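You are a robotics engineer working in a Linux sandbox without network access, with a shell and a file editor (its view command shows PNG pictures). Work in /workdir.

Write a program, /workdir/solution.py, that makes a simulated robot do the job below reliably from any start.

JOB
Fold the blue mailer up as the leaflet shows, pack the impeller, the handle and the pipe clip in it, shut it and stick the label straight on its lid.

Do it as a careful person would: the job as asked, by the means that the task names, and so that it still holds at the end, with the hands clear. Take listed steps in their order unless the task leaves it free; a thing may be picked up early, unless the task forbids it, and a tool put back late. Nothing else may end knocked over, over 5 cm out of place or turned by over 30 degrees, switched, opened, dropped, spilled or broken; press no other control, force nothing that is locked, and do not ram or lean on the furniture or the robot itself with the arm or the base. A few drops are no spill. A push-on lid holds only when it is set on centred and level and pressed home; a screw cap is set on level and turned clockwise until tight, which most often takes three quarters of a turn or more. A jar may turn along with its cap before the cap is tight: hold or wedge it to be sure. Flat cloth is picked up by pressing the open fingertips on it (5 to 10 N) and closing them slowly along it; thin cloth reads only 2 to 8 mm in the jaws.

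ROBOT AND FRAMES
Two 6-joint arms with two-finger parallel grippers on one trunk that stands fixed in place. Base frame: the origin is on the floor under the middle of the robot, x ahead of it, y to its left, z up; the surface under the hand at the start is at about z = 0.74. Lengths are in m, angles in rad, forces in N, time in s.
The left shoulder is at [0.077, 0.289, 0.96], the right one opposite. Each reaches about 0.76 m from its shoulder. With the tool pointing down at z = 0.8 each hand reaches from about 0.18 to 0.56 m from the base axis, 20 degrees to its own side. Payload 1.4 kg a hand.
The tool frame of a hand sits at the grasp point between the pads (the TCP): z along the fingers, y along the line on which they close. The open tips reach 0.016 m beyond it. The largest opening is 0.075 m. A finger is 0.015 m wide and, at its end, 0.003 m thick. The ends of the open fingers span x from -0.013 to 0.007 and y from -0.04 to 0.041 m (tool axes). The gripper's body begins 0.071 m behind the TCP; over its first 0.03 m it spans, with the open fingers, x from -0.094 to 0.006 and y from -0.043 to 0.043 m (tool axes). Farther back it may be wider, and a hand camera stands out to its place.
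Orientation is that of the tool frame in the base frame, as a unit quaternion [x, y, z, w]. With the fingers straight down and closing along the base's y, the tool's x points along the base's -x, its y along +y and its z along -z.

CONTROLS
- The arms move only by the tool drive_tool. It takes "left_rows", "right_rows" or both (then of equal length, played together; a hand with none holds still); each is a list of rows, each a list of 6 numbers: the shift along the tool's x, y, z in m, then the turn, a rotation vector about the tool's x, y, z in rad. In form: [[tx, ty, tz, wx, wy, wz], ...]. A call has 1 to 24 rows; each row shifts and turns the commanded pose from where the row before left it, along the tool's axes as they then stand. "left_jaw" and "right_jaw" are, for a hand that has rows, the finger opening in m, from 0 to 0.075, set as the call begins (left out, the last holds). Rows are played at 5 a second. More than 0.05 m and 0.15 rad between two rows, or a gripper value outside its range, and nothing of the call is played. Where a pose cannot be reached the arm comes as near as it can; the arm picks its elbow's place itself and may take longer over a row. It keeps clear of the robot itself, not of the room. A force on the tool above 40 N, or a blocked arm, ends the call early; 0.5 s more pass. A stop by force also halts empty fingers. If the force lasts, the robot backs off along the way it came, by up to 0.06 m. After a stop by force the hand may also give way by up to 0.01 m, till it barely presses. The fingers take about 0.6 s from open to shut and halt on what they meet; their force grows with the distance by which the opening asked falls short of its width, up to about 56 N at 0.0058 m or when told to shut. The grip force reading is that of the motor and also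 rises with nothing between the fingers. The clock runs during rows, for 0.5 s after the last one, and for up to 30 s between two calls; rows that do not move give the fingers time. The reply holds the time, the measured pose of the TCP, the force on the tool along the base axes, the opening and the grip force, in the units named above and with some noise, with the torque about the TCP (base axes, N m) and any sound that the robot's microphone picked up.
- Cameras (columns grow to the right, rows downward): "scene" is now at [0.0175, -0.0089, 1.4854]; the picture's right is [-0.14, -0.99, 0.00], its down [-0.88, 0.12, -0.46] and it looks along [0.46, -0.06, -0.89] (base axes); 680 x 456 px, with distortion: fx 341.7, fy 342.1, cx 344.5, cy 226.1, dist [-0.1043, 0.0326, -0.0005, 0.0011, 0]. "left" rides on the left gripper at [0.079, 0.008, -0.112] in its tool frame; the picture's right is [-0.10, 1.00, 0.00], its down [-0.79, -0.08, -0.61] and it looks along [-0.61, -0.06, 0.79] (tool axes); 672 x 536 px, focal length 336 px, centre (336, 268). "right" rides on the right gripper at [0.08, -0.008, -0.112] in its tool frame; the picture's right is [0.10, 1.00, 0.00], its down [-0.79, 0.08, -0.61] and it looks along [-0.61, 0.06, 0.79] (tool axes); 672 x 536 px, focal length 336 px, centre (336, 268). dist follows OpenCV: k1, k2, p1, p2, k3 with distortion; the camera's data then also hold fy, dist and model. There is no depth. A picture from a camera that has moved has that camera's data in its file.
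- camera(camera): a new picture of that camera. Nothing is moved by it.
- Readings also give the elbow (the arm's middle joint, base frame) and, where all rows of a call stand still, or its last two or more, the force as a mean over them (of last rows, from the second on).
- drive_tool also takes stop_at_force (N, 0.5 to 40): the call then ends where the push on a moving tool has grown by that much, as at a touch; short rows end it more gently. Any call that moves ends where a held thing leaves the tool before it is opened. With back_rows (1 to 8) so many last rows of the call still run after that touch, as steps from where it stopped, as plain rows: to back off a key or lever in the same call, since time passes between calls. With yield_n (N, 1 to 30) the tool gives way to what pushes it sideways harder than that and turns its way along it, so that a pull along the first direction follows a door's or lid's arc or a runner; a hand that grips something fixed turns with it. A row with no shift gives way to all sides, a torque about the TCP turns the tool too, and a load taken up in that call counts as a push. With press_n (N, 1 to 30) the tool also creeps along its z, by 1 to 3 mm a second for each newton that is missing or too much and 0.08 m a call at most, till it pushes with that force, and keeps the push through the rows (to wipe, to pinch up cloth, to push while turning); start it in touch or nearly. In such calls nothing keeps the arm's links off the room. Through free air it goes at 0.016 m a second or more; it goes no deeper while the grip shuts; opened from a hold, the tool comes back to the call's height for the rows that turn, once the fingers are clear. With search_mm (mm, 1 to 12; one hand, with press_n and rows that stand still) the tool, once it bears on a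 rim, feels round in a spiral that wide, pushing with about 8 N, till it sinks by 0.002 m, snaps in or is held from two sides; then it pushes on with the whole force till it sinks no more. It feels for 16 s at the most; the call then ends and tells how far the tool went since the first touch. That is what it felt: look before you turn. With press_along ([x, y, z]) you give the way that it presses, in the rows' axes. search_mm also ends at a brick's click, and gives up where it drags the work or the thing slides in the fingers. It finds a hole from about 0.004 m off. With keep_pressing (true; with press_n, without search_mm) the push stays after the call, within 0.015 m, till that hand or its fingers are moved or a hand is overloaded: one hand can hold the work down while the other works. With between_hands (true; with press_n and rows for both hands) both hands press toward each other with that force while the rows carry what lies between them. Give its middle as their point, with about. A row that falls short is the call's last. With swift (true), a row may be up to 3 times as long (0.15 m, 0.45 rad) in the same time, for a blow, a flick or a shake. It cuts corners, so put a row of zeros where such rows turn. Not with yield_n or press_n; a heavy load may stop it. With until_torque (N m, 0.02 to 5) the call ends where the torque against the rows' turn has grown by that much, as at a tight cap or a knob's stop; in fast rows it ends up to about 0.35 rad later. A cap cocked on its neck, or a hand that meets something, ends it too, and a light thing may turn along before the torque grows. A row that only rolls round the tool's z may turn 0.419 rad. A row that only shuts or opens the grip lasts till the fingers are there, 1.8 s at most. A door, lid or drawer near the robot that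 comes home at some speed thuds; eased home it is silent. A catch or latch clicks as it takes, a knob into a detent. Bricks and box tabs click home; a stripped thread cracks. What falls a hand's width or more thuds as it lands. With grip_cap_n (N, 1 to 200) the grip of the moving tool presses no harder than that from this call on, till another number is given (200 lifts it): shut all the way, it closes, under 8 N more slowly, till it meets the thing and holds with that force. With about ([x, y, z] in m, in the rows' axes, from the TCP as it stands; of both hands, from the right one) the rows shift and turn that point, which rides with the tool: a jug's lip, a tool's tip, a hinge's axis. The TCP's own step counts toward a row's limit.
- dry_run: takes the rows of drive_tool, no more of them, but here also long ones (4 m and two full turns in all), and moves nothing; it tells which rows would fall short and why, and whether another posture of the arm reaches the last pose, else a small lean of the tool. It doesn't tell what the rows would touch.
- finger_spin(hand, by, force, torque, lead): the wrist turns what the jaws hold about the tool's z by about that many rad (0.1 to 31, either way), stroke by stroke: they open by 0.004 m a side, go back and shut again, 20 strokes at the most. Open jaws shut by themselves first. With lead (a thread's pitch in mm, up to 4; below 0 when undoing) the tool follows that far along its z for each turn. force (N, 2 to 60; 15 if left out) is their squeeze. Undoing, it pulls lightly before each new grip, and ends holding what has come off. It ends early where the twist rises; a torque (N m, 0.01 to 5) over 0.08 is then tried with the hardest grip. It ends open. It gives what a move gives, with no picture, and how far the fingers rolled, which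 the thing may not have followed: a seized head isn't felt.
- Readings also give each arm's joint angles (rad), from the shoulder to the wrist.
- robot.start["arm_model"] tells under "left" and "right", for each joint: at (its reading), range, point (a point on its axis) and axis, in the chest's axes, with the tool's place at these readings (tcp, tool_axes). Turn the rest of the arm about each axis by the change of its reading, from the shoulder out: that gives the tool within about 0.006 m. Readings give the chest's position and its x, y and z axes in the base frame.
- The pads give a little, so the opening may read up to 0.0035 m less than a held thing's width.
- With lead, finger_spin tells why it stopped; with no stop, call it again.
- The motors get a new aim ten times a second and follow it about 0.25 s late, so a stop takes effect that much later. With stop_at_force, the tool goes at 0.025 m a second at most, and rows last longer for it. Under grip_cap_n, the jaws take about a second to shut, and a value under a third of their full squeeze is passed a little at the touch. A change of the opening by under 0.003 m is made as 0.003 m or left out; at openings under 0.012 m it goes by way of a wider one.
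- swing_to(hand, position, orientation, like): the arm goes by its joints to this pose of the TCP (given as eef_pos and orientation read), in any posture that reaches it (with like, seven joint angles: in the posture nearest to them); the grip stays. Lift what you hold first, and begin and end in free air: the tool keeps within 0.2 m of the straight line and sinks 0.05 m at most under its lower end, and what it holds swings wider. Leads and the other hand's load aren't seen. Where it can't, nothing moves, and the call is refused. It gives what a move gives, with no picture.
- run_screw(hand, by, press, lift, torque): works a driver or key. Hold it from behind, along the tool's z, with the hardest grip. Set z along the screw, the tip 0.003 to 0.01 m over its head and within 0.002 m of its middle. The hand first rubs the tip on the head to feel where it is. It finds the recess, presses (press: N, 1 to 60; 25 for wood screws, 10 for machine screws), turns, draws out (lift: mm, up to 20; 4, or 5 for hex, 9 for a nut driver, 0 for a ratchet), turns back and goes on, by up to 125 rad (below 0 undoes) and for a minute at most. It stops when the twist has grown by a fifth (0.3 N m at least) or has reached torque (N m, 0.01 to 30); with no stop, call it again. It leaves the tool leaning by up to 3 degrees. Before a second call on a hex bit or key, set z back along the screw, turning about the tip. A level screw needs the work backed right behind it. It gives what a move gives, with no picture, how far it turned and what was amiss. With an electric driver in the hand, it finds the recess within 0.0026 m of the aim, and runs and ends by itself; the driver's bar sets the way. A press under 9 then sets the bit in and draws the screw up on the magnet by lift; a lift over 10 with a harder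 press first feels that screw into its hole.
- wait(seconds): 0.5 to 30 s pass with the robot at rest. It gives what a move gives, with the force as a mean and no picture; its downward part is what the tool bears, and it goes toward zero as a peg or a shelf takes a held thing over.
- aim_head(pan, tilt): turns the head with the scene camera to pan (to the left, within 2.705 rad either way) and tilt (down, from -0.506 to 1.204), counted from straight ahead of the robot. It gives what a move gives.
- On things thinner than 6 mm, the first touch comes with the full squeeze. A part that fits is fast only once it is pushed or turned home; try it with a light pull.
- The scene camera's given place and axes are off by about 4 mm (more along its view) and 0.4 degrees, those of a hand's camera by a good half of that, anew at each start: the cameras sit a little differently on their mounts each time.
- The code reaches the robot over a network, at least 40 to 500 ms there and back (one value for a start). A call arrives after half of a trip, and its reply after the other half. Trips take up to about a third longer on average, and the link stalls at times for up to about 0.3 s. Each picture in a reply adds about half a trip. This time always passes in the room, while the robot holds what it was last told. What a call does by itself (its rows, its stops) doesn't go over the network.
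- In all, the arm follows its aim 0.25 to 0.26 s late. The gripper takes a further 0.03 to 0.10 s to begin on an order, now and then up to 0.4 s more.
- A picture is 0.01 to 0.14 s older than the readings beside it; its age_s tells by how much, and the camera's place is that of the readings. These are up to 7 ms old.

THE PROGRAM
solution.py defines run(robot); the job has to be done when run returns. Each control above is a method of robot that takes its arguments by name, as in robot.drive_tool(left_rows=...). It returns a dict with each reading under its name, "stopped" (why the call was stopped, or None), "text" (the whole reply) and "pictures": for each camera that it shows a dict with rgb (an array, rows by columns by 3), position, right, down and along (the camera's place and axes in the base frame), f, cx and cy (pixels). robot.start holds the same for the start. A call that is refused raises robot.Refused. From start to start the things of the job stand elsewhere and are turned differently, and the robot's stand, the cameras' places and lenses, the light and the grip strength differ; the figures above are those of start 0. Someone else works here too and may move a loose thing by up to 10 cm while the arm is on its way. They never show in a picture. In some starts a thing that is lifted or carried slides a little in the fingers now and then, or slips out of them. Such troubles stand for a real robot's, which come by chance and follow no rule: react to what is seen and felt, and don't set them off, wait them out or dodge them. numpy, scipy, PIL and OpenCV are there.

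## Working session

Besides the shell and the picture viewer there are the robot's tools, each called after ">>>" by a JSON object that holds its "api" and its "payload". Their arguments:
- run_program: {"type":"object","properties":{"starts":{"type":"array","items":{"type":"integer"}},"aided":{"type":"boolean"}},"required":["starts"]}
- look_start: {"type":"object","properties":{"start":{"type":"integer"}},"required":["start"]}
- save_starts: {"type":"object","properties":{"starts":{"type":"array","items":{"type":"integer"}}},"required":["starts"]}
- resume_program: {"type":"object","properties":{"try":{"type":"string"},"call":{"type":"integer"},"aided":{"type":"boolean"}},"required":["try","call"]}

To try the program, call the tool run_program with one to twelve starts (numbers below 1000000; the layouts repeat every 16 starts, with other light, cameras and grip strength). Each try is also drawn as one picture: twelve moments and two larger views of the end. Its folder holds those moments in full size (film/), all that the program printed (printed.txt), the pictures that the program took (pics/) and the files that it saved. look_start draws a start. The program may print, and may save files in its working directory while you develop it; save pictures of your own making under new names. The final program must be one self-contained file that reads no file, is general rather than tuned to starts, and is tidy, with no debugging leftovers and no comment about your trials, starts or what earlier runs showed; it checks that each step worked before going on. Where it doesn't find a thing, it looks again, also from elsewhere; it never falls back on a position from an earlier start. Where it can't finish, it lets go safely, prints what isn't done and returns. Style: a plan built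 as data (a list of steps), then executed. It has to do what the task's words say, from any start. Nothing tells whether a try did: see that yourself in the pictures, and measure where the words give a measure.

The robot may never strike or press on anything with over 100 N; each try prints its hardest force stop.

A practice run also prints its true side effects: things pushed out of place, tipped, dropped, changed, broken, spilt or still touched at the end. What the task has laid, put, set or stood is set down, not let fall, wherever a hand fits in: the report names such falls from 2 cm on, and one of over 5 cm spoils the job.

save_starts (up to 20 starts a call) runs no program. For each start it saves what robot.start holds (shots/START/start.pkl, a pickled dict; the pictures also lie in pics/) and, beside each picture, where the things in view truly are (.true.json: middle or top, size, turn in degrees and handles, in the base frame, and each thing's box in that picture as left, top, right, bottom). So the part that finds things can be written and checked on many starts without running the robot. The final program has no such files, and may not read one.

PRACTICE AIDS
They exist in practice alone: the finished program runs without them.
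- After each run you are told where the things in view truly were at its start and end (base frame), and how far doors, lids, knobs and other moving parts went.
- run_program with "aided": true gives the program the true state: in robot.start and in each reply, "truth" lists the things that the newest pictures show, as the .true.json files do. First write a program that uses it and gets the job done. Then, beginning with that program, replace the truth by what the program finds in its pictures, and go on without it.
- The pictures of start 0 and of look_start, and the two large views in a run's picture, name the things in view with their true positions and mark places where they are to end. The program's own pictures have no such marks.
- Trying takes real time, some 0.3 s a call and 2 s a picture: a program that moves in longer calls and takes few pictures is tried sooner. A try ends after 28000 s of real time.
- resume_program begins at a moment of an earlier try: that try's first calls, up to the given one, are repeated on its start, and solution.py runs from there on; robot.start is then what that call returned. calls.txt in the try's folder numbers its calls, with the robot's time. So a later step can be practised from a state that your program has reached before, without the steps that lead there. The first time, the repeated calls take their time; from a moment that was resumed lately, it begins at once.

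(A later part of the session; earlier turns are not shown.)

```bash
cd /workdir; ls; ls src src/x runs | head -120; wc -l src/*.py
```

```text
__pycache__
dev
pics
runs
shots
solution.py
src
start0
runs:
002_start0
003_start0
004_start0
005_start0
006_start0
007_start0
008_start0
009_start0
010_start0
011_start0
012_start0
013_start0
014_start5
015_start0
016_start0
017_start14
018_start11
019_start11
020_start11
021_start11
022_start11
023_start11
024_start11
025_start11
026_start11
027_start11
028_start11
029_start11
030_start11
031_start11
032_start11
033_start11
034_start11
035_start11
036_start11
037_start11
038_start11
039_start11
040_start11
041_start11
042_start11
043_start11
044_start11
045_start11
046_start11
047_start11
048_start11
049_start11
050_start11
051_start11
052_start11
053_start11
054_start11
055_start11
056_start11
057_start11
058_start11
059_start11
060_start11
061_start11
062_start11
063_start11

src:
a_geom.py
b_arm.py
c_model.py
d_track.py
e_rig.py
f_fold.py
mk.py
mock.py
rect.py
sh.py
x
z_dev.py

src/x:
com.py
x1.py
x2.py
x3.py
x4.py
x5.py
x6.py
   78 src/a_geom.py
  128 src/b_arm.py
   93 src/c_model.py
  246 src/d_track.py
   97 src/e_rig.py
  387 src/f_fold.py
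    9 src/mk.py
   60 src/mock.py
   16 src/rect.py
   19 src/sh.py
   66 src/z_dev.py
 1199 total
```

```bash
cd /workdir/src; cat a_geom.py b_arm.py c_model.py
```

```text
"""Fold the blue mailer, pack the three parts, shut it and stick the label on its lid."""
import cv2
import numpy as np
from scipy.ndimage import map_coordinates
from scipy.spatial.transform import Rotation

DEG = np.pi / 180
MM = 0.001
TABLE = 0.74
HANDS = ("left", "right")
SIGN = {"left": 1, "right": -1}
OTHER = {"left": "right", "right": "left"}


class Trouble(Exception):
    """A step did not go as it should."""


class Slipped(Trouble):
    """Something left the fingers during a move."""


# ---------------------------------------------------------------- poses

def turn(vector):
    return cv2.Rodrigues(np.array(vector, float))[0]


def turn_of(matrix):
    return Rotation.from_matrix(matrix[:3, :3]).as_rotvec()


def about(axis, degrees):
    return turn(np.eye(3)["xyz".index(axis)] * degrees * DEG)


def pose(place=(0, 0, 0), axes=np.eye(3)):
    out = np.eye(4)
    out[:3, :3], out[:3, 3] = axes, place
    return out


def inverse(m):
    return pose(-m[:3, :3].T @ m[:3, 3], m[:3, :3].T)


def carry(m, points):
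    return points @ m[:3, :3].T + m[:3, 3]


def pivot(point, vector):
    return pose(point, turn(vector)) @ pose(-point)


def aim(hand, heading=0, lean=0, side=0):
    """Tool axes, mirrored for the left hand. At zero the fingers point down and close along y.

    heading turns the hand inward, lean points the fingers along the heading, side points them
    across it (inward at heading 0). Degrees."""
    s = -SIGN[hand]
    return about("z", s * heading) @ about("x", s * side) @ about("y", -lean) @ np.diag([-1.0, 1, -1])


def between(a, b, step, swing):
    """Poses from a (left out) to b, at most step metres and swing radians apart."""
    shift, spin = b[:3, 3] - a[:3, 3], turn_of(a[:3, :3].T @ b[:3, :3])
    n = int(max(1, np.ceil(np.linalg.norm(shift) / step), np.ceil(np.linalg.norm(spin) / swing)))
    return [pose(a[:3, 3] + shift * k / n, a[:3, :3] @ turn(spin * k / n)) for k in range(1, n + 1)]


def sin(degrees):
    return np.sin(degrees * DEG)


def cos(degrees):
    return np.cos(degrees * DEG)


# ---------------------------------------------------------------- arms

JOINTS = [0, 1, 3, 4, 5, 6]
CHEST = np.array([0, 0, 0.96])
TIP = pose((0.002, 0, 0.016))
PALM = pose((0.006, 0, -0.068))
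STIFFNESS = np.array([80, 80, 80, 10, 10, 10.0])
LAG_UP = np.array([5.7, 15, 12, 8, 9.5, 11.5]) * 1e-3
LAG_DOWN = np.array([-5.7, -21, -14, -13, -10.5, -10.5]) * 1e-3
MOST_GIVE = 0.135
LEVER = np.array([0.35, 0.4, 0.4, 0.24, 0.18, 0.05])


class Arm:
    """Kinematics of one arm, and the commands that make up for its soft, rubbing joints."""

    def __init__(self, hand, start):
        model = start["arm_model"][hand]
        self.hand = hand
        self.home = np.array(model["at"])[JOINTS]
        self.limits = np.array(model["range"])[JOINTS]
        self.points = np.array(model["point"])[JOINTS] + CHEST
        self.axes = np.array(model["axis"])[JOINTS]
        self.axes /= np.linalg.norm(self.axes, axis=1)[:, None]
        u, _, v = np.linalg.svd(np.array(model["tool_axes"]).T)
        self.tool = pose(np.array(model["tcp"]) + CHEST, u @ v)
        self.offset = np.zeros(6)
        self.lag_up, self.lag_down = LAG_UP.copy(), LAG_DOWN.copy()
        self.read(start)
        self.resync()

    def resync(self):
        self.sent, self.wanted = self.q.copy(), self.q.copy()
        self.way, self.load = np.zeros(6), np.zeros(6)

    def chain(self, q):
        """The TCP's pose, and a point and the axis of each joint."""
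        m, points, axes = np.eye(4), [], []
        for point, axis, angle in zip(self.points, self.axes, q - self.home):
            points.append(carry(m, point))
            axes.append(m[:3, :3] @ axis)
            m = m @ pivot(point, axis * angle)
        return m @ self.tool, np.array(points), np.array(axes)

    def jacobian(self, q, at=np.eye(4)):
        m, points, axes = self.chain(q)
        m = m @ at
        return m, np.vstack([np.cross(axes, m[:3, 3] - points).T, axes.T])

    def read(self, reply):
        q = np.array(reply[self.hand + "_joint angles"])[JOINTS]
        m, jac = self.jacobian(q)
        miss = reply[self.hand + "_eef_pos"] - m[:3, 3]
        self.q = q + jac[:3].T @ np.linalg.solve(jac[:3] @ jac[:3].T + 0.03 * np.eye(3), miss)
        self.force = np.array(reply[self.hand + "_force"])
        self.jaw = reply[self.hand + "_gripper_width"]
        self.squeeze = reply[self.hand + "_grasp_force"]

    @property
    def tip(self):
        """Where the fingertips truly are."""
        return self.chain(self.q + self.offset)[0] @ TIP

    @property
    def goal(self):
        """Where the fingertips were last meant to be."""
        return self.chain(self.wanted + self.offset)[0] @ TIP

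    def solve(self, target, q):
        """Joint readings near q that put the fingertips at target, or None."""
        weight = np.array([1, 1, 1, 0.2, 0.2, 0.2])
        for _ in range(40):
            m, jac = self.jacobian(q + self.offset, TIP)
            miss = weight * np.r_[target[:3, 3] - m[:3, 3], turn_of(target[:3, :3] @ m[:3, :3].T)]
            if np.linalg.norm(miss) < 3e-5:
                return q
            jac = weight[:, None] * jac
            step = np.linalg.solve(jac.T @ jac + 1e-5 * np.eye(6), jac.T @ miss)
            q = np.clip(q + step * min(1, 0.4 / np.abs(step).max()), *(self.limits + [0.03, -0.03]).T)
        return None

    def commands(self, path, forces, contact=TIP):
        """Joint commands that take the fingertips along the path while the hand pushes with the given forces."""
        q, way, out = self.wanted, self.way, []
        for target, force in zip(path, forces):
            before, q = q, self.solve(target, q)
            if q is None:
                raise Trouble(f"the {self.hand} hand can't reach {np.round(target[:3, 3], 3).tolist()}")
            way = np.where(np.abs(q - before) > 4e-4, np.sign(q - before), way)
            lag = (self.lag_up * (1 + way) + self.lag_down * (1 - way)) / 2
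            jac = self.jacobian(q, contact)[1][:3]
            load = jac.T @ force / STIFFNESS
            load /= max(1, np.linalg.norm(jac @ load) / MOST_GIVE)
            out.append(np.clip(q + lag + load, *(self.limits + [0.02, -0.02]).T))
        self.wanted, self.way, self.load = q, way, load
        return out

    def learn(self, before):
        """Note how far each joint trailed, and turn back those that ran too far."""
        lag, miss = self.sent - self.load - self.q, self.wanted - self.q
        slid = (miss * self.way > 0) | ((self.q - before) * self.way > 0.0015)
        up = np.clip(lag, LAG_UP - 0.012, LAG_UP + 0.015)
        down = np.clip(lag, LAG_DOWN - 0.015, LAG_DOWN + 0.012)
        self.lag_up = np.where(slid & (self.way > 0), up, self.lag_up)
        self.lag_down = np.where(slid & (self.way < 0), down, self.lag_down)
        self.way = np.where(np.abs(miss) * LEVER > 0.0004, np.sign(miss), self.way)

    def step(self, a, b):
        m = inverse(self.chain(a)[0]) @ self.chain(b)[0]
        return np.r_[m[:3, 3], turn_of(m)]

    def hulls(self):
        """Corner points of the convex parts of the hand and the arm."""
        m, points, _ = self.chain(self.q + self.offset)
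        parts = [[(x, s * (self.jaw / 2 + y), z) for z, xs, ys in FINGER for x in xs for y in ys] for s in (1, -1)]
        half = max(0.046, self.jaw / 2 + 0.026)
        parts.append([(x, y, z) for x in (-0.094, 0.01) for y in (-half, half) for z in (-0.1, -0.053)])
        parts = [carry(m, np.array(part)) for part in parts]
        ball = np.array([(x, y, z) for x in (-1, 1) for y in (-1, 1) for z in (-1, 1)]) * 0.033
        ends = [carry(m, np.array([-0.044, 0, -0.1])), *points[:0:-1]]
        parts += [np.vstack([a + ball, b + ball]) for a, b in zip(ends, ends[1:])]
        lens = carry(m, np.array([0.085, 0, -0.12]))
        return parts, np.vstack([lens + 0.7 * ball, ends[0] + 0.5 * ball])


FINGER = ((0.017, (-0.004, 0.008), (0, 0.004)), (-0.055, (-0.094, 0.009), (0, 0.025)))


# ---------------------------------------------------------------- the mailer

CARD = 3 * MM


def die_line():
    """Each panel of the flat blank: parent, a point and the axis of its crease, outline.

    Millimetres; x runs from the front wall to the lid, y to the left. The outline begins with the
    crease to the parent."""
    panels = {
        "base": (None, None, None, [(-56.5, -88.4), (56.5, -88.4), (56.5, 88.4), (-56.5, 88.4)]),
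        "front": ("base", (-56.5, 0), (0, 1), [(-56.5, -85), (-56.5, 85), (-124, 85), (-124, -85)]),
        "back": ("base", (56.5, 0), (0, -1), [(56.5, 85), (56.5, -85), (124.5, -85), (124.5, 85)]),
        "lid": ("back", (124.5, 0), (0, -1), [(124.5, 77.5), (124.5, -77.5), (234.3, -77.5), (234.3, 77.5)]),
        "tuck": ("lid", (234.3, 0), (0, -1), [(234.3, 72.6), (234.3, -72.6), (276, -72.6), (290, -66.7),
                                              (295.8, -52.6), (295.8, 52.6), (290, 66.7), (276, 72.6)]),
    }
    ear = [(60, 85), (121, 85), (121, 111), (106, 137), (60, 137)]
    sided = {
        "outer": ("base", [(-58, 88.4), (58, 88.4), (58, 156.5), (-58, 156.5)]),
        "top": ("{} outer", [(-54, 156.5), (54, 156.5), (54, 163.2), (-54, 163.2)]),
        "inner": ("{} top", [(-53.7, 163.2), (53.7, 163.2), (51, 228.5), (-51, 228.5)]),
        "front ear": ("front", [(-x, y) for x, y in ear]),
        "back ear": ("back", ear),
        "wing": ("lid", [(126, 77.5), (226.6, 77.5), (207, 135.7), (172, 135.7), (153, 122), (137, 102)]),
    }
    for side, s in SIGN.items():
        for name, (parent, outline) in sided.items():
            panels[f"{side} {name}"] = (parent.format(side), (0, s * outline[0][1]), (s, 0),
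                                        [(x, s * y) for x, y in outline])
    return panels


class Panel:
    def __init__(self, name, parent, point, axis, outline):
        self.name, self.parent = name, parent
        if parent:
            self.point, self.axis = np.r_[point, 0] * MM, np.r_[axis, 0.0]
        self.corners = np.c_[outline, np.zeros(len(outline))] * MM
        sides = np.roll(self.corners, -1, 0) - self.corners
        self.normals = np.cross(sides, (0, 0, 1)) / np.linalg.norm(sides, axis=1)[:, None]
        self.normals *= np.sign((self.corners[0] - self.corners.mean(0)) @ self.normals[0])
        self.reach = (self.normals * self.corners).sum(1)
        rim = []
        for k, (corner, side) in enumerate(zip(self.corners, sides)):
            n = max(1, int(np.linalg.norm(side) / 0.004))
            rim += [(*(corner + side * (i + 0.5) / n), *self.normals[k]) for i in range(n)]
        self.rim = np.array(rim)


PANELS = {name: Panel(name, *data) for name, data in die_line().items()}
CREASES = list(PANELS)[1:]


def rim_points():
    """Points along all outlines: place, outward normal, panel, whether the card is cut there."""
    rim = np.vstack([p.rim for p in PANELS.values()])
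    owner = np.concatenate([np.full(len(p.rim), k) for k, p in enumerate(PANELS.values())])
    beyond = rim[:, :3] + rim[:, 3:] * 0.5 * MM
    cut = ~np.any([(beyond @ p.normals.T < p.reach).all(1) for p in PANELS.values()], 0)
    keep = ~((rim[:, 0] < -0.12) & (np.abs(rim[:, 1]) < 0.013))
    keep &= ~((np.abs(rim[:, 1]) > 0.228) & (np.abs(np.abs(rim[:, 0]) - 0.029) < 0.012))
    return rim[keep, :3], rim[keep, 3:], owner[keep], cut[keep]


def hangs_on(name, crease):
    return name is not None and (name == crease or hangs_on(PANELS[name].parent, crease))


RIM, RIM_OUT, RIM_PANEL, RIM_CUT = rim_points()
RIM_MOVED = np.array([[hangs_on(name, crease) for crease in CREASES] for name in PANELS])[RIM_PANEL]


def panel_poses(frame, angles):
    poses = {"base": frame @ pose((0, 0, CARD / 2))}
    for name, angle in zip(CREASES, angles):
        panel = PANELS[name]
        poses[name] = poses[panel.parent] @ pivot(panel.point, panel.axis * angle)
    return poses


def first_hit(poses, eye, points):
    """Where the rays from the eye through the points first meet the card (1 is at the point)."""
    nearest = np.full(len(points), np.inf)
    for name, m in poses.items():
        panel, origin, rays = PANELS[name], (eye - m[:3, 3]) @ m[:3, :3], (points - eye) @ m[:3, :3]
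        t = (np.copysign(CARD / 2, origin[2]) - origin[2]) / (rays[:, 2] + 1e-12)
        inside = ((origin + t[:, None] * rays) @ panel.normals.T < panel.reach).all(1) & (t > 0)
        nearest = np.where(inside, np.minimum(nearest, t), nearest)
    return nearest
```

```bash
cd /workdir/src; cat d_track.py e_rig.py
```

```text
# ---------------------------------------------------------------- seeing

class View:
    """A picture with its lens, its colours evened out, and the camera's pose."""

    def __init__(self, name, picture):
        self.name = name
        self.focus = np.array([picture["f"], picture.get("fy", picture["f"])])
        self.centre = np.array([picture["cx"], picture["cy"]])
        self.dist = np.array(picture.get("dist", np.zeros(5)))
        axes = np.c_[picture["right"], picture["down"], picture["along"]]
        self.told = pose(picture["position"], Rotation.from_matrix(axes).as_matrix())
        self.pose = self.told
        rgb = cv2.GaussianBlur(np.asarray(picture["rgb"]).astype(np.float32), (0, 0), 0.6)
        spread = (rgb.max(2) - rgb.min(2)) / (rgb.max(2) + 1)
        grey = rgb[(spread < 0.3) & (rgb.mean(2) > 70)]
        white = np.median(grey / grey.mean(1)[:, None], 0) if len(grey) > 2000 else np.ones(3)
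        self.rgb = rgb / white.astype(np.float32)
        self.blue = self.rgb[..., 2] - self.rgb[..., 0]
        self.tint = self.blue / (self.rgb[..., 2] + self.rgb[..., 0] + 20)
        self.hidden = np.zeros(self.blue.shape, np.uint8)

    @property
    def eye(self):
        return self.pose[:3, 3]

    def depth(self, points):
        return (points - self.eye) @ self.pose[:3, 2]

    def project(self, points):
        local = (points - self.eye) @ self.pose[:3, :3]
        x, y = (local[:, :2] / np.maximum(local[:, 2:], 0.005)).T
        k1, k2, p1, p2, k3 = self.dist
        r = np.minimum(x * x + y * y, 2.0)
        gain = 1 + k1 * r + k2 * r * r + k3 * r ** 3
        flat = np.c_[x * gain + 2 * p1 * x * y + p2 * (r + 2 * x * x),
                     y * gain + p1 * (r + 2 * y * y) + 2 * p2 * x * y]
        return flat * self.focus + self.centre

    def hide(self, hulls):
        """Mark what the robot's own parts cover."""
        self.hidden[:] = 0
        for corners in hulls:
            corners = corners[self.depth(corners) > 0.015]
            if len(corners) > 2:
                outline = cv2.convexHull(np.clip(self.project(corners), -9000, 9000).astype(np.int32))
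                cv2.fillConvexPoly(self.hidden, outline, 1)
        self.hidden = cv2.dilate(self.hidden, np.ones((7, 7), np.uint8))

    def sample(self, image, pixels, outside=0.0, order=1):
        return map_coordinates(image, [pixels[..., 1], pixels[..., 0]], order=order, cval=outside)

    def covered(self, pixels):
        return self.sample(self.hidden, pixels, 1, 0) > 0

    def blue_ends(self, pixels, normals, radius):
        """How far along each normal the blue ends, the nearest such place within radius, or nan."""
        steps = np.arange(-np.ceil(radius.max()) - 3, np.ceil(radius.max()) + 3.1, 0.5)
        line = pixels[:, None] + normals[:, None] * steps[None, :, None]
        blue, tint, covered = self.sample(self.blue, line), self.sample(self.tint, line), self.covered(line)
        n = len(steps)

        def at(values, k):
            return values[:, 6 + k:n - 6 + k]

        inside = (at(blue, -3) + at(blue, -5)) / 2
        good = (at(tint, -4) > 0.22) & (at(tint, -6) > 0.22) & ~at(covered, -4) & ~at(covered, 4)
        good &= np.minimum(at(tint, 2), at(tint, 4)) < 0.55 * at(tint, -5)
        good &= np.minimum(at(blue, 2), at(blue, 4)) < 0.5 * inside
        slope = [at(blue, k - 1) - at(blue, k + 1) for k in (-1, 0, 1)]
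        good &= (slope[1] >= slope[0]) & (slope[1] > slope[2]) & (slope[1] > 0.17 * inside)
        found = steps[6:-6] + 0.25 * (slope[0] - slope[2]) / np.minimum(slope[0] - 2 * slope[1] + slope[2], -1e-3)
        found = np.where(good & (np.abs(steps[6:-6]) <= radius[:, None]), found, np.inf)
        best = found[np.arange(len(found)), np.abs(found).argmin(1)]
        return np.where(np.isfinite(best), best, np.nan)


PLACE = np.arange(3)
ANGLE = {name: 3 + k for k, name in enumerate(CREASES)}
OFFSET = {hand: 3 + len(CREASES) + 6 * k + np.arange(6) for k, hand in enumerate(HANDS)}
MOUNT = {name: 15 + len(CREASES) + 6 * k + np.arange(6) for k, name in enumerate(HANDS + ("scene",))}
PLAY = np.array([6, 5, 7, 6, 4, 4]) * 1e-3


class Tracker:
    """A Kalman filter over the mailer's place and creases and the errors of arms and cameras.

    It fits the outlines of the panels to the edges of the blue in a picture."""

    def __init__(self, arms):
        self.arms = arms
        sigma = np.full(MOUNT["scene"][-1] + 1, 0.3 * DEG)
        for hand in HANDS:
            sigma[OFFSET[hand]] = 0.02, 0.025, 0.025, 0.025, 0.035, 0.04
            sigma[MOUNT[hand]] = [0.002] * 3 + [0.25 * DEG] * 3
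        sigma[MOUNT["scene"]] = [0.003, 0.003, 0.005] + [0.35 * DEG] * 3
        self.x, self.cov = np.zeros(len(sigma)), np.diag(sigma ** 2)
        self.seen_at = {hand: (arms[hand].q, arms[hand].load) for hand in HANDS}

    @property
    def frame(self):
        return pose((*self.x[:2], TABLE), turn((0, 0, self.x[2])))

    @property
    def poses(self):
        return panel_poses(self.frame, self.x[3:3 + len(CREASES)])

    def posed(self, name, *degrees):
        """The pose that a panel would have with its crease, and those of its forebears, at these angles."""
        angles, crease = self.x[3:3 + len(CREASES)].copy(), name
        for value in degrees:
            angles[CREASES.index(crease)], crease = value * DEG, PANELS[crease].parent
        return panel_poses(self.frame, angles)[name]

    def angle(self, name):
        return self.x[ANGLE[name]] / DEG

    def doubt(self, name):
        return np.sqrt(self.cov[ANGLE[name], ANGLE[name]]) / DEG

    def loosen(self, index, sigma):
        self.cov[index, index] += np.square(sigma)

    def expect(self, name, degrees, within):
        k = ANGLE[name]
        self.cov[k, :] = self.cov[:, k] = 0
        self.x[k], self.cov[k, k] = degrees * DEG, (within * DEG) ** 2

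    def shaken(self, mm, degrees):
        self.loosen(PLACE, (mm * MM, mm * MM, degrees * DEG))

    def place_camera(self, view):
        """Put the view where the camera truly is; returns the axes and points of the arm's joints."""
        mount = self.x[MOUNT[view.name]]
        view.pose = view.told @ pose(mount[:3], turn(mount[3:]))
        for hand, arm in self.arms.items():
            arm.offset = self.x[OFFSET[hand]]
        if view.name in HANDS:
            arm = self.arms[view.name]
            true, points, axes = arm.chain(arm.q + arm.offset)
            view.pose = true @ inverse(arm.chain(arm.q)[0]) @ view.pose
            return axes, points

    def prepare(self, view):
        if view.name in HANDS:
            arm, (q, load) = self.arms[view.name], self.seen_at[view.name]
            self.loosen(OFFSET[view.name], PLAY * min(1.3, 0.15 + np.linalg.norm(arm.q - q) / 0.5))
            self.loosen(OFFSET[view.name], np.minimum(0.012, 0.25 * np.abs(arm.load - load)))
            self.seen_at[view.name] = arm.q, arm.load
        self.place_camera(view)
        hulls = []
        for hand, arm in self.arms.items():
            parts, camera = arm.hulls()
            hulls += parts[:3] if hand == view.name else parts + [camera]
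        view.hide(hulls)

    def outline(self, view, wanted=slice(None)):
        """The rim points that should show as edges: index, place, pixel, normal, pixels per metre."""
        poses = self.poses
        index = np.arange(len(RIM))[wanted]
        m = np.array(list(poses.values()))[RIM_PANEL[index]]
        points = np.einsum("nij,nj->ni", m[:, :3, :3], RIM[index]) + m[:, :3, 3]
        out, face = np.einsum("nij,nj->ni", m[:, :3, :3], RIM_OUT[index]), m[:, :3, 2]
        sight = view.eye - points
        far = np.linalg.norm(sight, axis=1)
        sight /= far[:, None]
        facing = (face * sight).sum(1)
        points = points + face * np.sign(facing)[:, None] * CARD / 2
        across = np.cross(np.cross(out, face), sight)
        across *= (np.sign((across * out).sum(1)) / (np.linalg.norm(across, axis=1) + 1e-9))[:, None]
        pixels = view.project(points)
        along = view.project(points + np.cross(out, face) * MM) - pixels
        normals = along[:, ::-1] * (1, -1) / (np.linalg.norm(along, axis=1)[:, None] + 1e-9)
        scale = ((view.project(points + across * MM) - pixels) * normals).sum(1) / MM
        normals *= np.sign(scale)[:, None]
        scale = np.abs(scale)
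        gap = across * (3 / (scale + 1e-9))[:, None]
        ok = (view.depth(points) > 0.03) & (np.abs(facing) > 0.12) & ~view.covered(pixels)
        ok &= np.abs(first_hit(poses, view.eye, points - gap) - 1) * far < 0.001 + 5 / (scale * np.abs(facing) + 1e-9)
        behind = first_hit(poses, view.eye, points + gap)
        ok &= np.isinf(behind) | (RIM_CUT[index] & ((out * sight).sum(1) * CARD * scale > 1.2) & (behind > 1))
        return index[ok], points[ok], pixels[ok], normals[ok], (across * scale[:, None])[ok]

    def slopes(self, view, index, points, gain):
        """How each edge moves in the picture with each unknown."""
        moment = np.cross(points, gain)

        def turning(axes, pivots):
            return moment @ axes.T + gain @ np.cross(pivots, axes).T

        poses, jac = self.poses, np.zeros((len(index), len(self.x)))
        jac[:, :2] = gain[:, :2]
        jac[:, 2:3] = turning(np.array([[0, 0, 1.0]]), self.frame[:3, 3])
        axes = np.array([poses[n][:3, :3] @ PANELS[n].axis for n in CREASES])
        pivots = np.array([carry(poses[n], PANELS[n].point) for n in CREASES])
        jac[:, 3:3 + len(CREASES)] = turning(axes, pivots) * RIM_MOVED[index]
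        if view.name in HANDS:
            jac[:, OFFSET[view.name]] = -turning(*self.place_camera(view))
        jac[:, MOUNT[view.name]] = -np.c_[gain @ view.pose[:3, :3], turning(view.pose[:3, :3].T, view.eye)]
        return jac

    def fit(self, view, wanted=slice(None), rounds=9):
        """Update from one picture. Returns, for the rim points in view, their index and whether they match."""
        start, prior = self.x.copy(), np.linalg.inv(self.cov)
        information = prior
        for k in range(rounds):
            self.place_camera(view)
            index, points, pixels, normals, gain = self.outline(view, wanted)
            if len(index) < 8:
                return index, np.zeros(len(index), bool)
            jac, scale = self.slopes(view, index, points, gain), np.linalg.norm(gain, axis=1)
            noise = np.hypot(0.5, scale * np.where(RIM_CUT[index], 0.5, 1.2) * MM)
            spread = np.sqrt(((jac @ self.cov) * jac).sum(1)) * 0.6 ** k
            miss = view.blue_ends(pixels, normals, np.clip(3 * spread, 1.5 + 2 * noise, 45))
            ok = np.isfinite(miss)
            step, loose = np.zeros(len(start)), np.hypot(noise, 0.6 * spread)[ok]
            for _ in range(4):
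                weight = 0.25 / noise[ok] ** 2 / (1 + ((miss[ok] - jac[ok] @ step) / loose) ** 2) ** 2
                weight *= (noise[ok] / loose) ** 1
                information = prior + jac[ok].T @ (weight[:, None] * jac[ok])
                step = np.linalg.solve(information, jac[ok].T @ (weight * miss[ok]) + prior @ (start - self.x))
            self.x = self.x + step
        self.cov = np.linalg.inv(information)
        self.place_camera(view)
        return index, np.abs(np.nan_to_num(miss, nan=99)) < 0.7 + 1.5 * noise

    def find(self, view, name, low, high):
        """Search a crease's angle between two bounds; returns how many points of its outline show."""
        moved = RIM_MOVED[:, CREASES.index(name)]
        before, scores = self.angle(name), {}
        self.fit(view, ~moved, 6)
        for degrees in np.arange(low, high + 1, 1.5):
            self.x[ANGLE[name]] = degrees * DEG
            index, _, pixels, normals, gain = self.outline(view, moved)
            if len(index):
                radius = 1.5 + 2.5 * MM * np.linalg.norm(gain, axis=1)
                near = np.nan_to_num(1 - (view.blue_ends(pixels, normals, radius) / radius) ** 2)
                scores[degrees] = (near - 0.25).sum()
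        if not scores or max(scores.values()) < 3:
            self.expect(name, before, (high - low) / 4)
            return 0
        self.expect(name, max(scores, key=scores.get), 3)
        index, match = self.fit(view)
        return int(match[moved[index]].sum())


# ---------------------------------------------------------------- the robot

class Rig:
    """The robot's controls in terms of true fingertip poses, and what is known of the scene."""

    def __init__(self, robot):
        self.robot = robot
        self.arms = {hand: Arm(hand, robot.start) for hand in HANDS}
        self.mailer = Tracker(self.arms)
        self.clicks = 0

    def call(self, control, **arguments):
        reply = getattr(self.robot, control)(**arguments)
        self.clicks += sum(line.count("click") for line in reply["text"].split("\n") if line.startswith("heard"))
        if "left_joint angles" in reply:
            for arm in self.arms.values():
                arm.read(reply)
        return reply

    def wait(self, seconds):
        self.call("wait", seconds=float(seconds))

    def picture(self, camera):
        view = View(camera, self.call("camera", camera=camera)["pictures"][camera])
        self.mailer.prepare(view)
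        return view

    def look(self, camera):
        return self.mailer.fit(self.picture(camera))

    def measure(self, name, likely, low, high, *cameras):
        """A crease's angle in degrees, from the first of the cameras that sees its panel well."""
        self.mailer.expect(name, likely, 10)
        for camera in cameras:
            if self.mailer.find(self.picture(camera), name, low, high) >= 8 and self.mailer.doubt(name) < 2:
                return self.mailer.angle(name)
        return None

    def spot(self, hand, x, y, z, *attitude):
        """A pose in the mailer's frame, with y counted toward the hand's own side."""
        return self.at(x, SIGN[hand] * y, z, aim(hand, *attitude))

    def at(self, x, y, z, axes):
        """A pose given in the mailer's frame, in millimetres."""
        return self.mailer.frame @ pose(np.array([x, y, z]) * MM, axes)

    def along(self, x, y, z):
        return self.mailer.frame[:3, :3] @ np.array([x, y, z], float)

    def where(self, hand):
        """The fingertips in the mailer's frame, in millimetres."""
        return carry(inverse(self.mailer.frame), self.arms[hand].tip[:3, 3]) / MM

    def play(self, commands, rest, options):
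        """Send joint commands to the arms as rows, followed by rest rows that stand still."""
        rows = {hand: [] for hand in commands}
        for k in range(max(map(len, commands.values())) + rest):
            ends = {hand: (self.arms[hand].sent, qs[min(k, len(qs) - 1)]) for hand, qs in commands.items()}
            steps = [self.arms[hand].step(*ends[hand]) for hand in ends]
            n = 1 + int(max(max(np.linalg.norm(s[:3]) / 0.045, np.linalg.norm(s[3:]) / 0.135) for s in steps))
            for hand, (a, b) in ends.items():
                qs = np.linspace(a, b, n + 1)
                rows[hand] += [self.arms[hand].step(*pair).tolist() for pair in zip(qs, qs[1:])]
                self.arms[hand].sent = b
        for k in range(0, len(rows[hand]), 24):
            reply = self.call("drive_tool", **{hand + "_rows": rows[hand][k:k + 24] for hand in rows}, **options)
            if reply["stopped"] or "out of reach" in reply["text"]:
                for hand in rows:
                    self.arms[hand].resync()
                kind = Slipped if "left the tool" in reply["text"] else Trouble
                raise kind(f"the move was cut short: {reply['stopped'] or 'out of reach'}")

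    def move(self, hand, targets, force=(0, 0, 0), step=25, swing=6, jaw=None, settle=0, rest=2, contact=TIP,
             **options):
        """Take the fingertips through the targets, step mm and swing degrees a row.

        force is the push of the fingertips (one, or one for each target); settle is how often a
        remaining miss is corrected."""
        arm = self.arms[hand]
        targets = targets if isinstance(targets, list) else [targets]
        path, forces = [arm.goal], []
        for target, push in zip(targets, np.broadcast_to(force, (len(targets), 3))):
            piece = between(path[-1], target, step * MM, swing * DEG)
            path += piece
            forces += [push] * len(piece)
        if jaw is not None:
            options[hand + "_jaw"] = jaw * MM
        before = arm.q
        self.play({hand: arm.commands(path[1:], forces, contact)}, rest, options)
        for _ in range(settle):
            if np.linalg.norm((arm.tip - path[-1])[:3, 3]) < 0.9 * MM:
                break
            arm.learn(before)
            before = arm.q
            self.play({hand: arm.commands(path[-1:], forces[-1:])}, 1, {})
```

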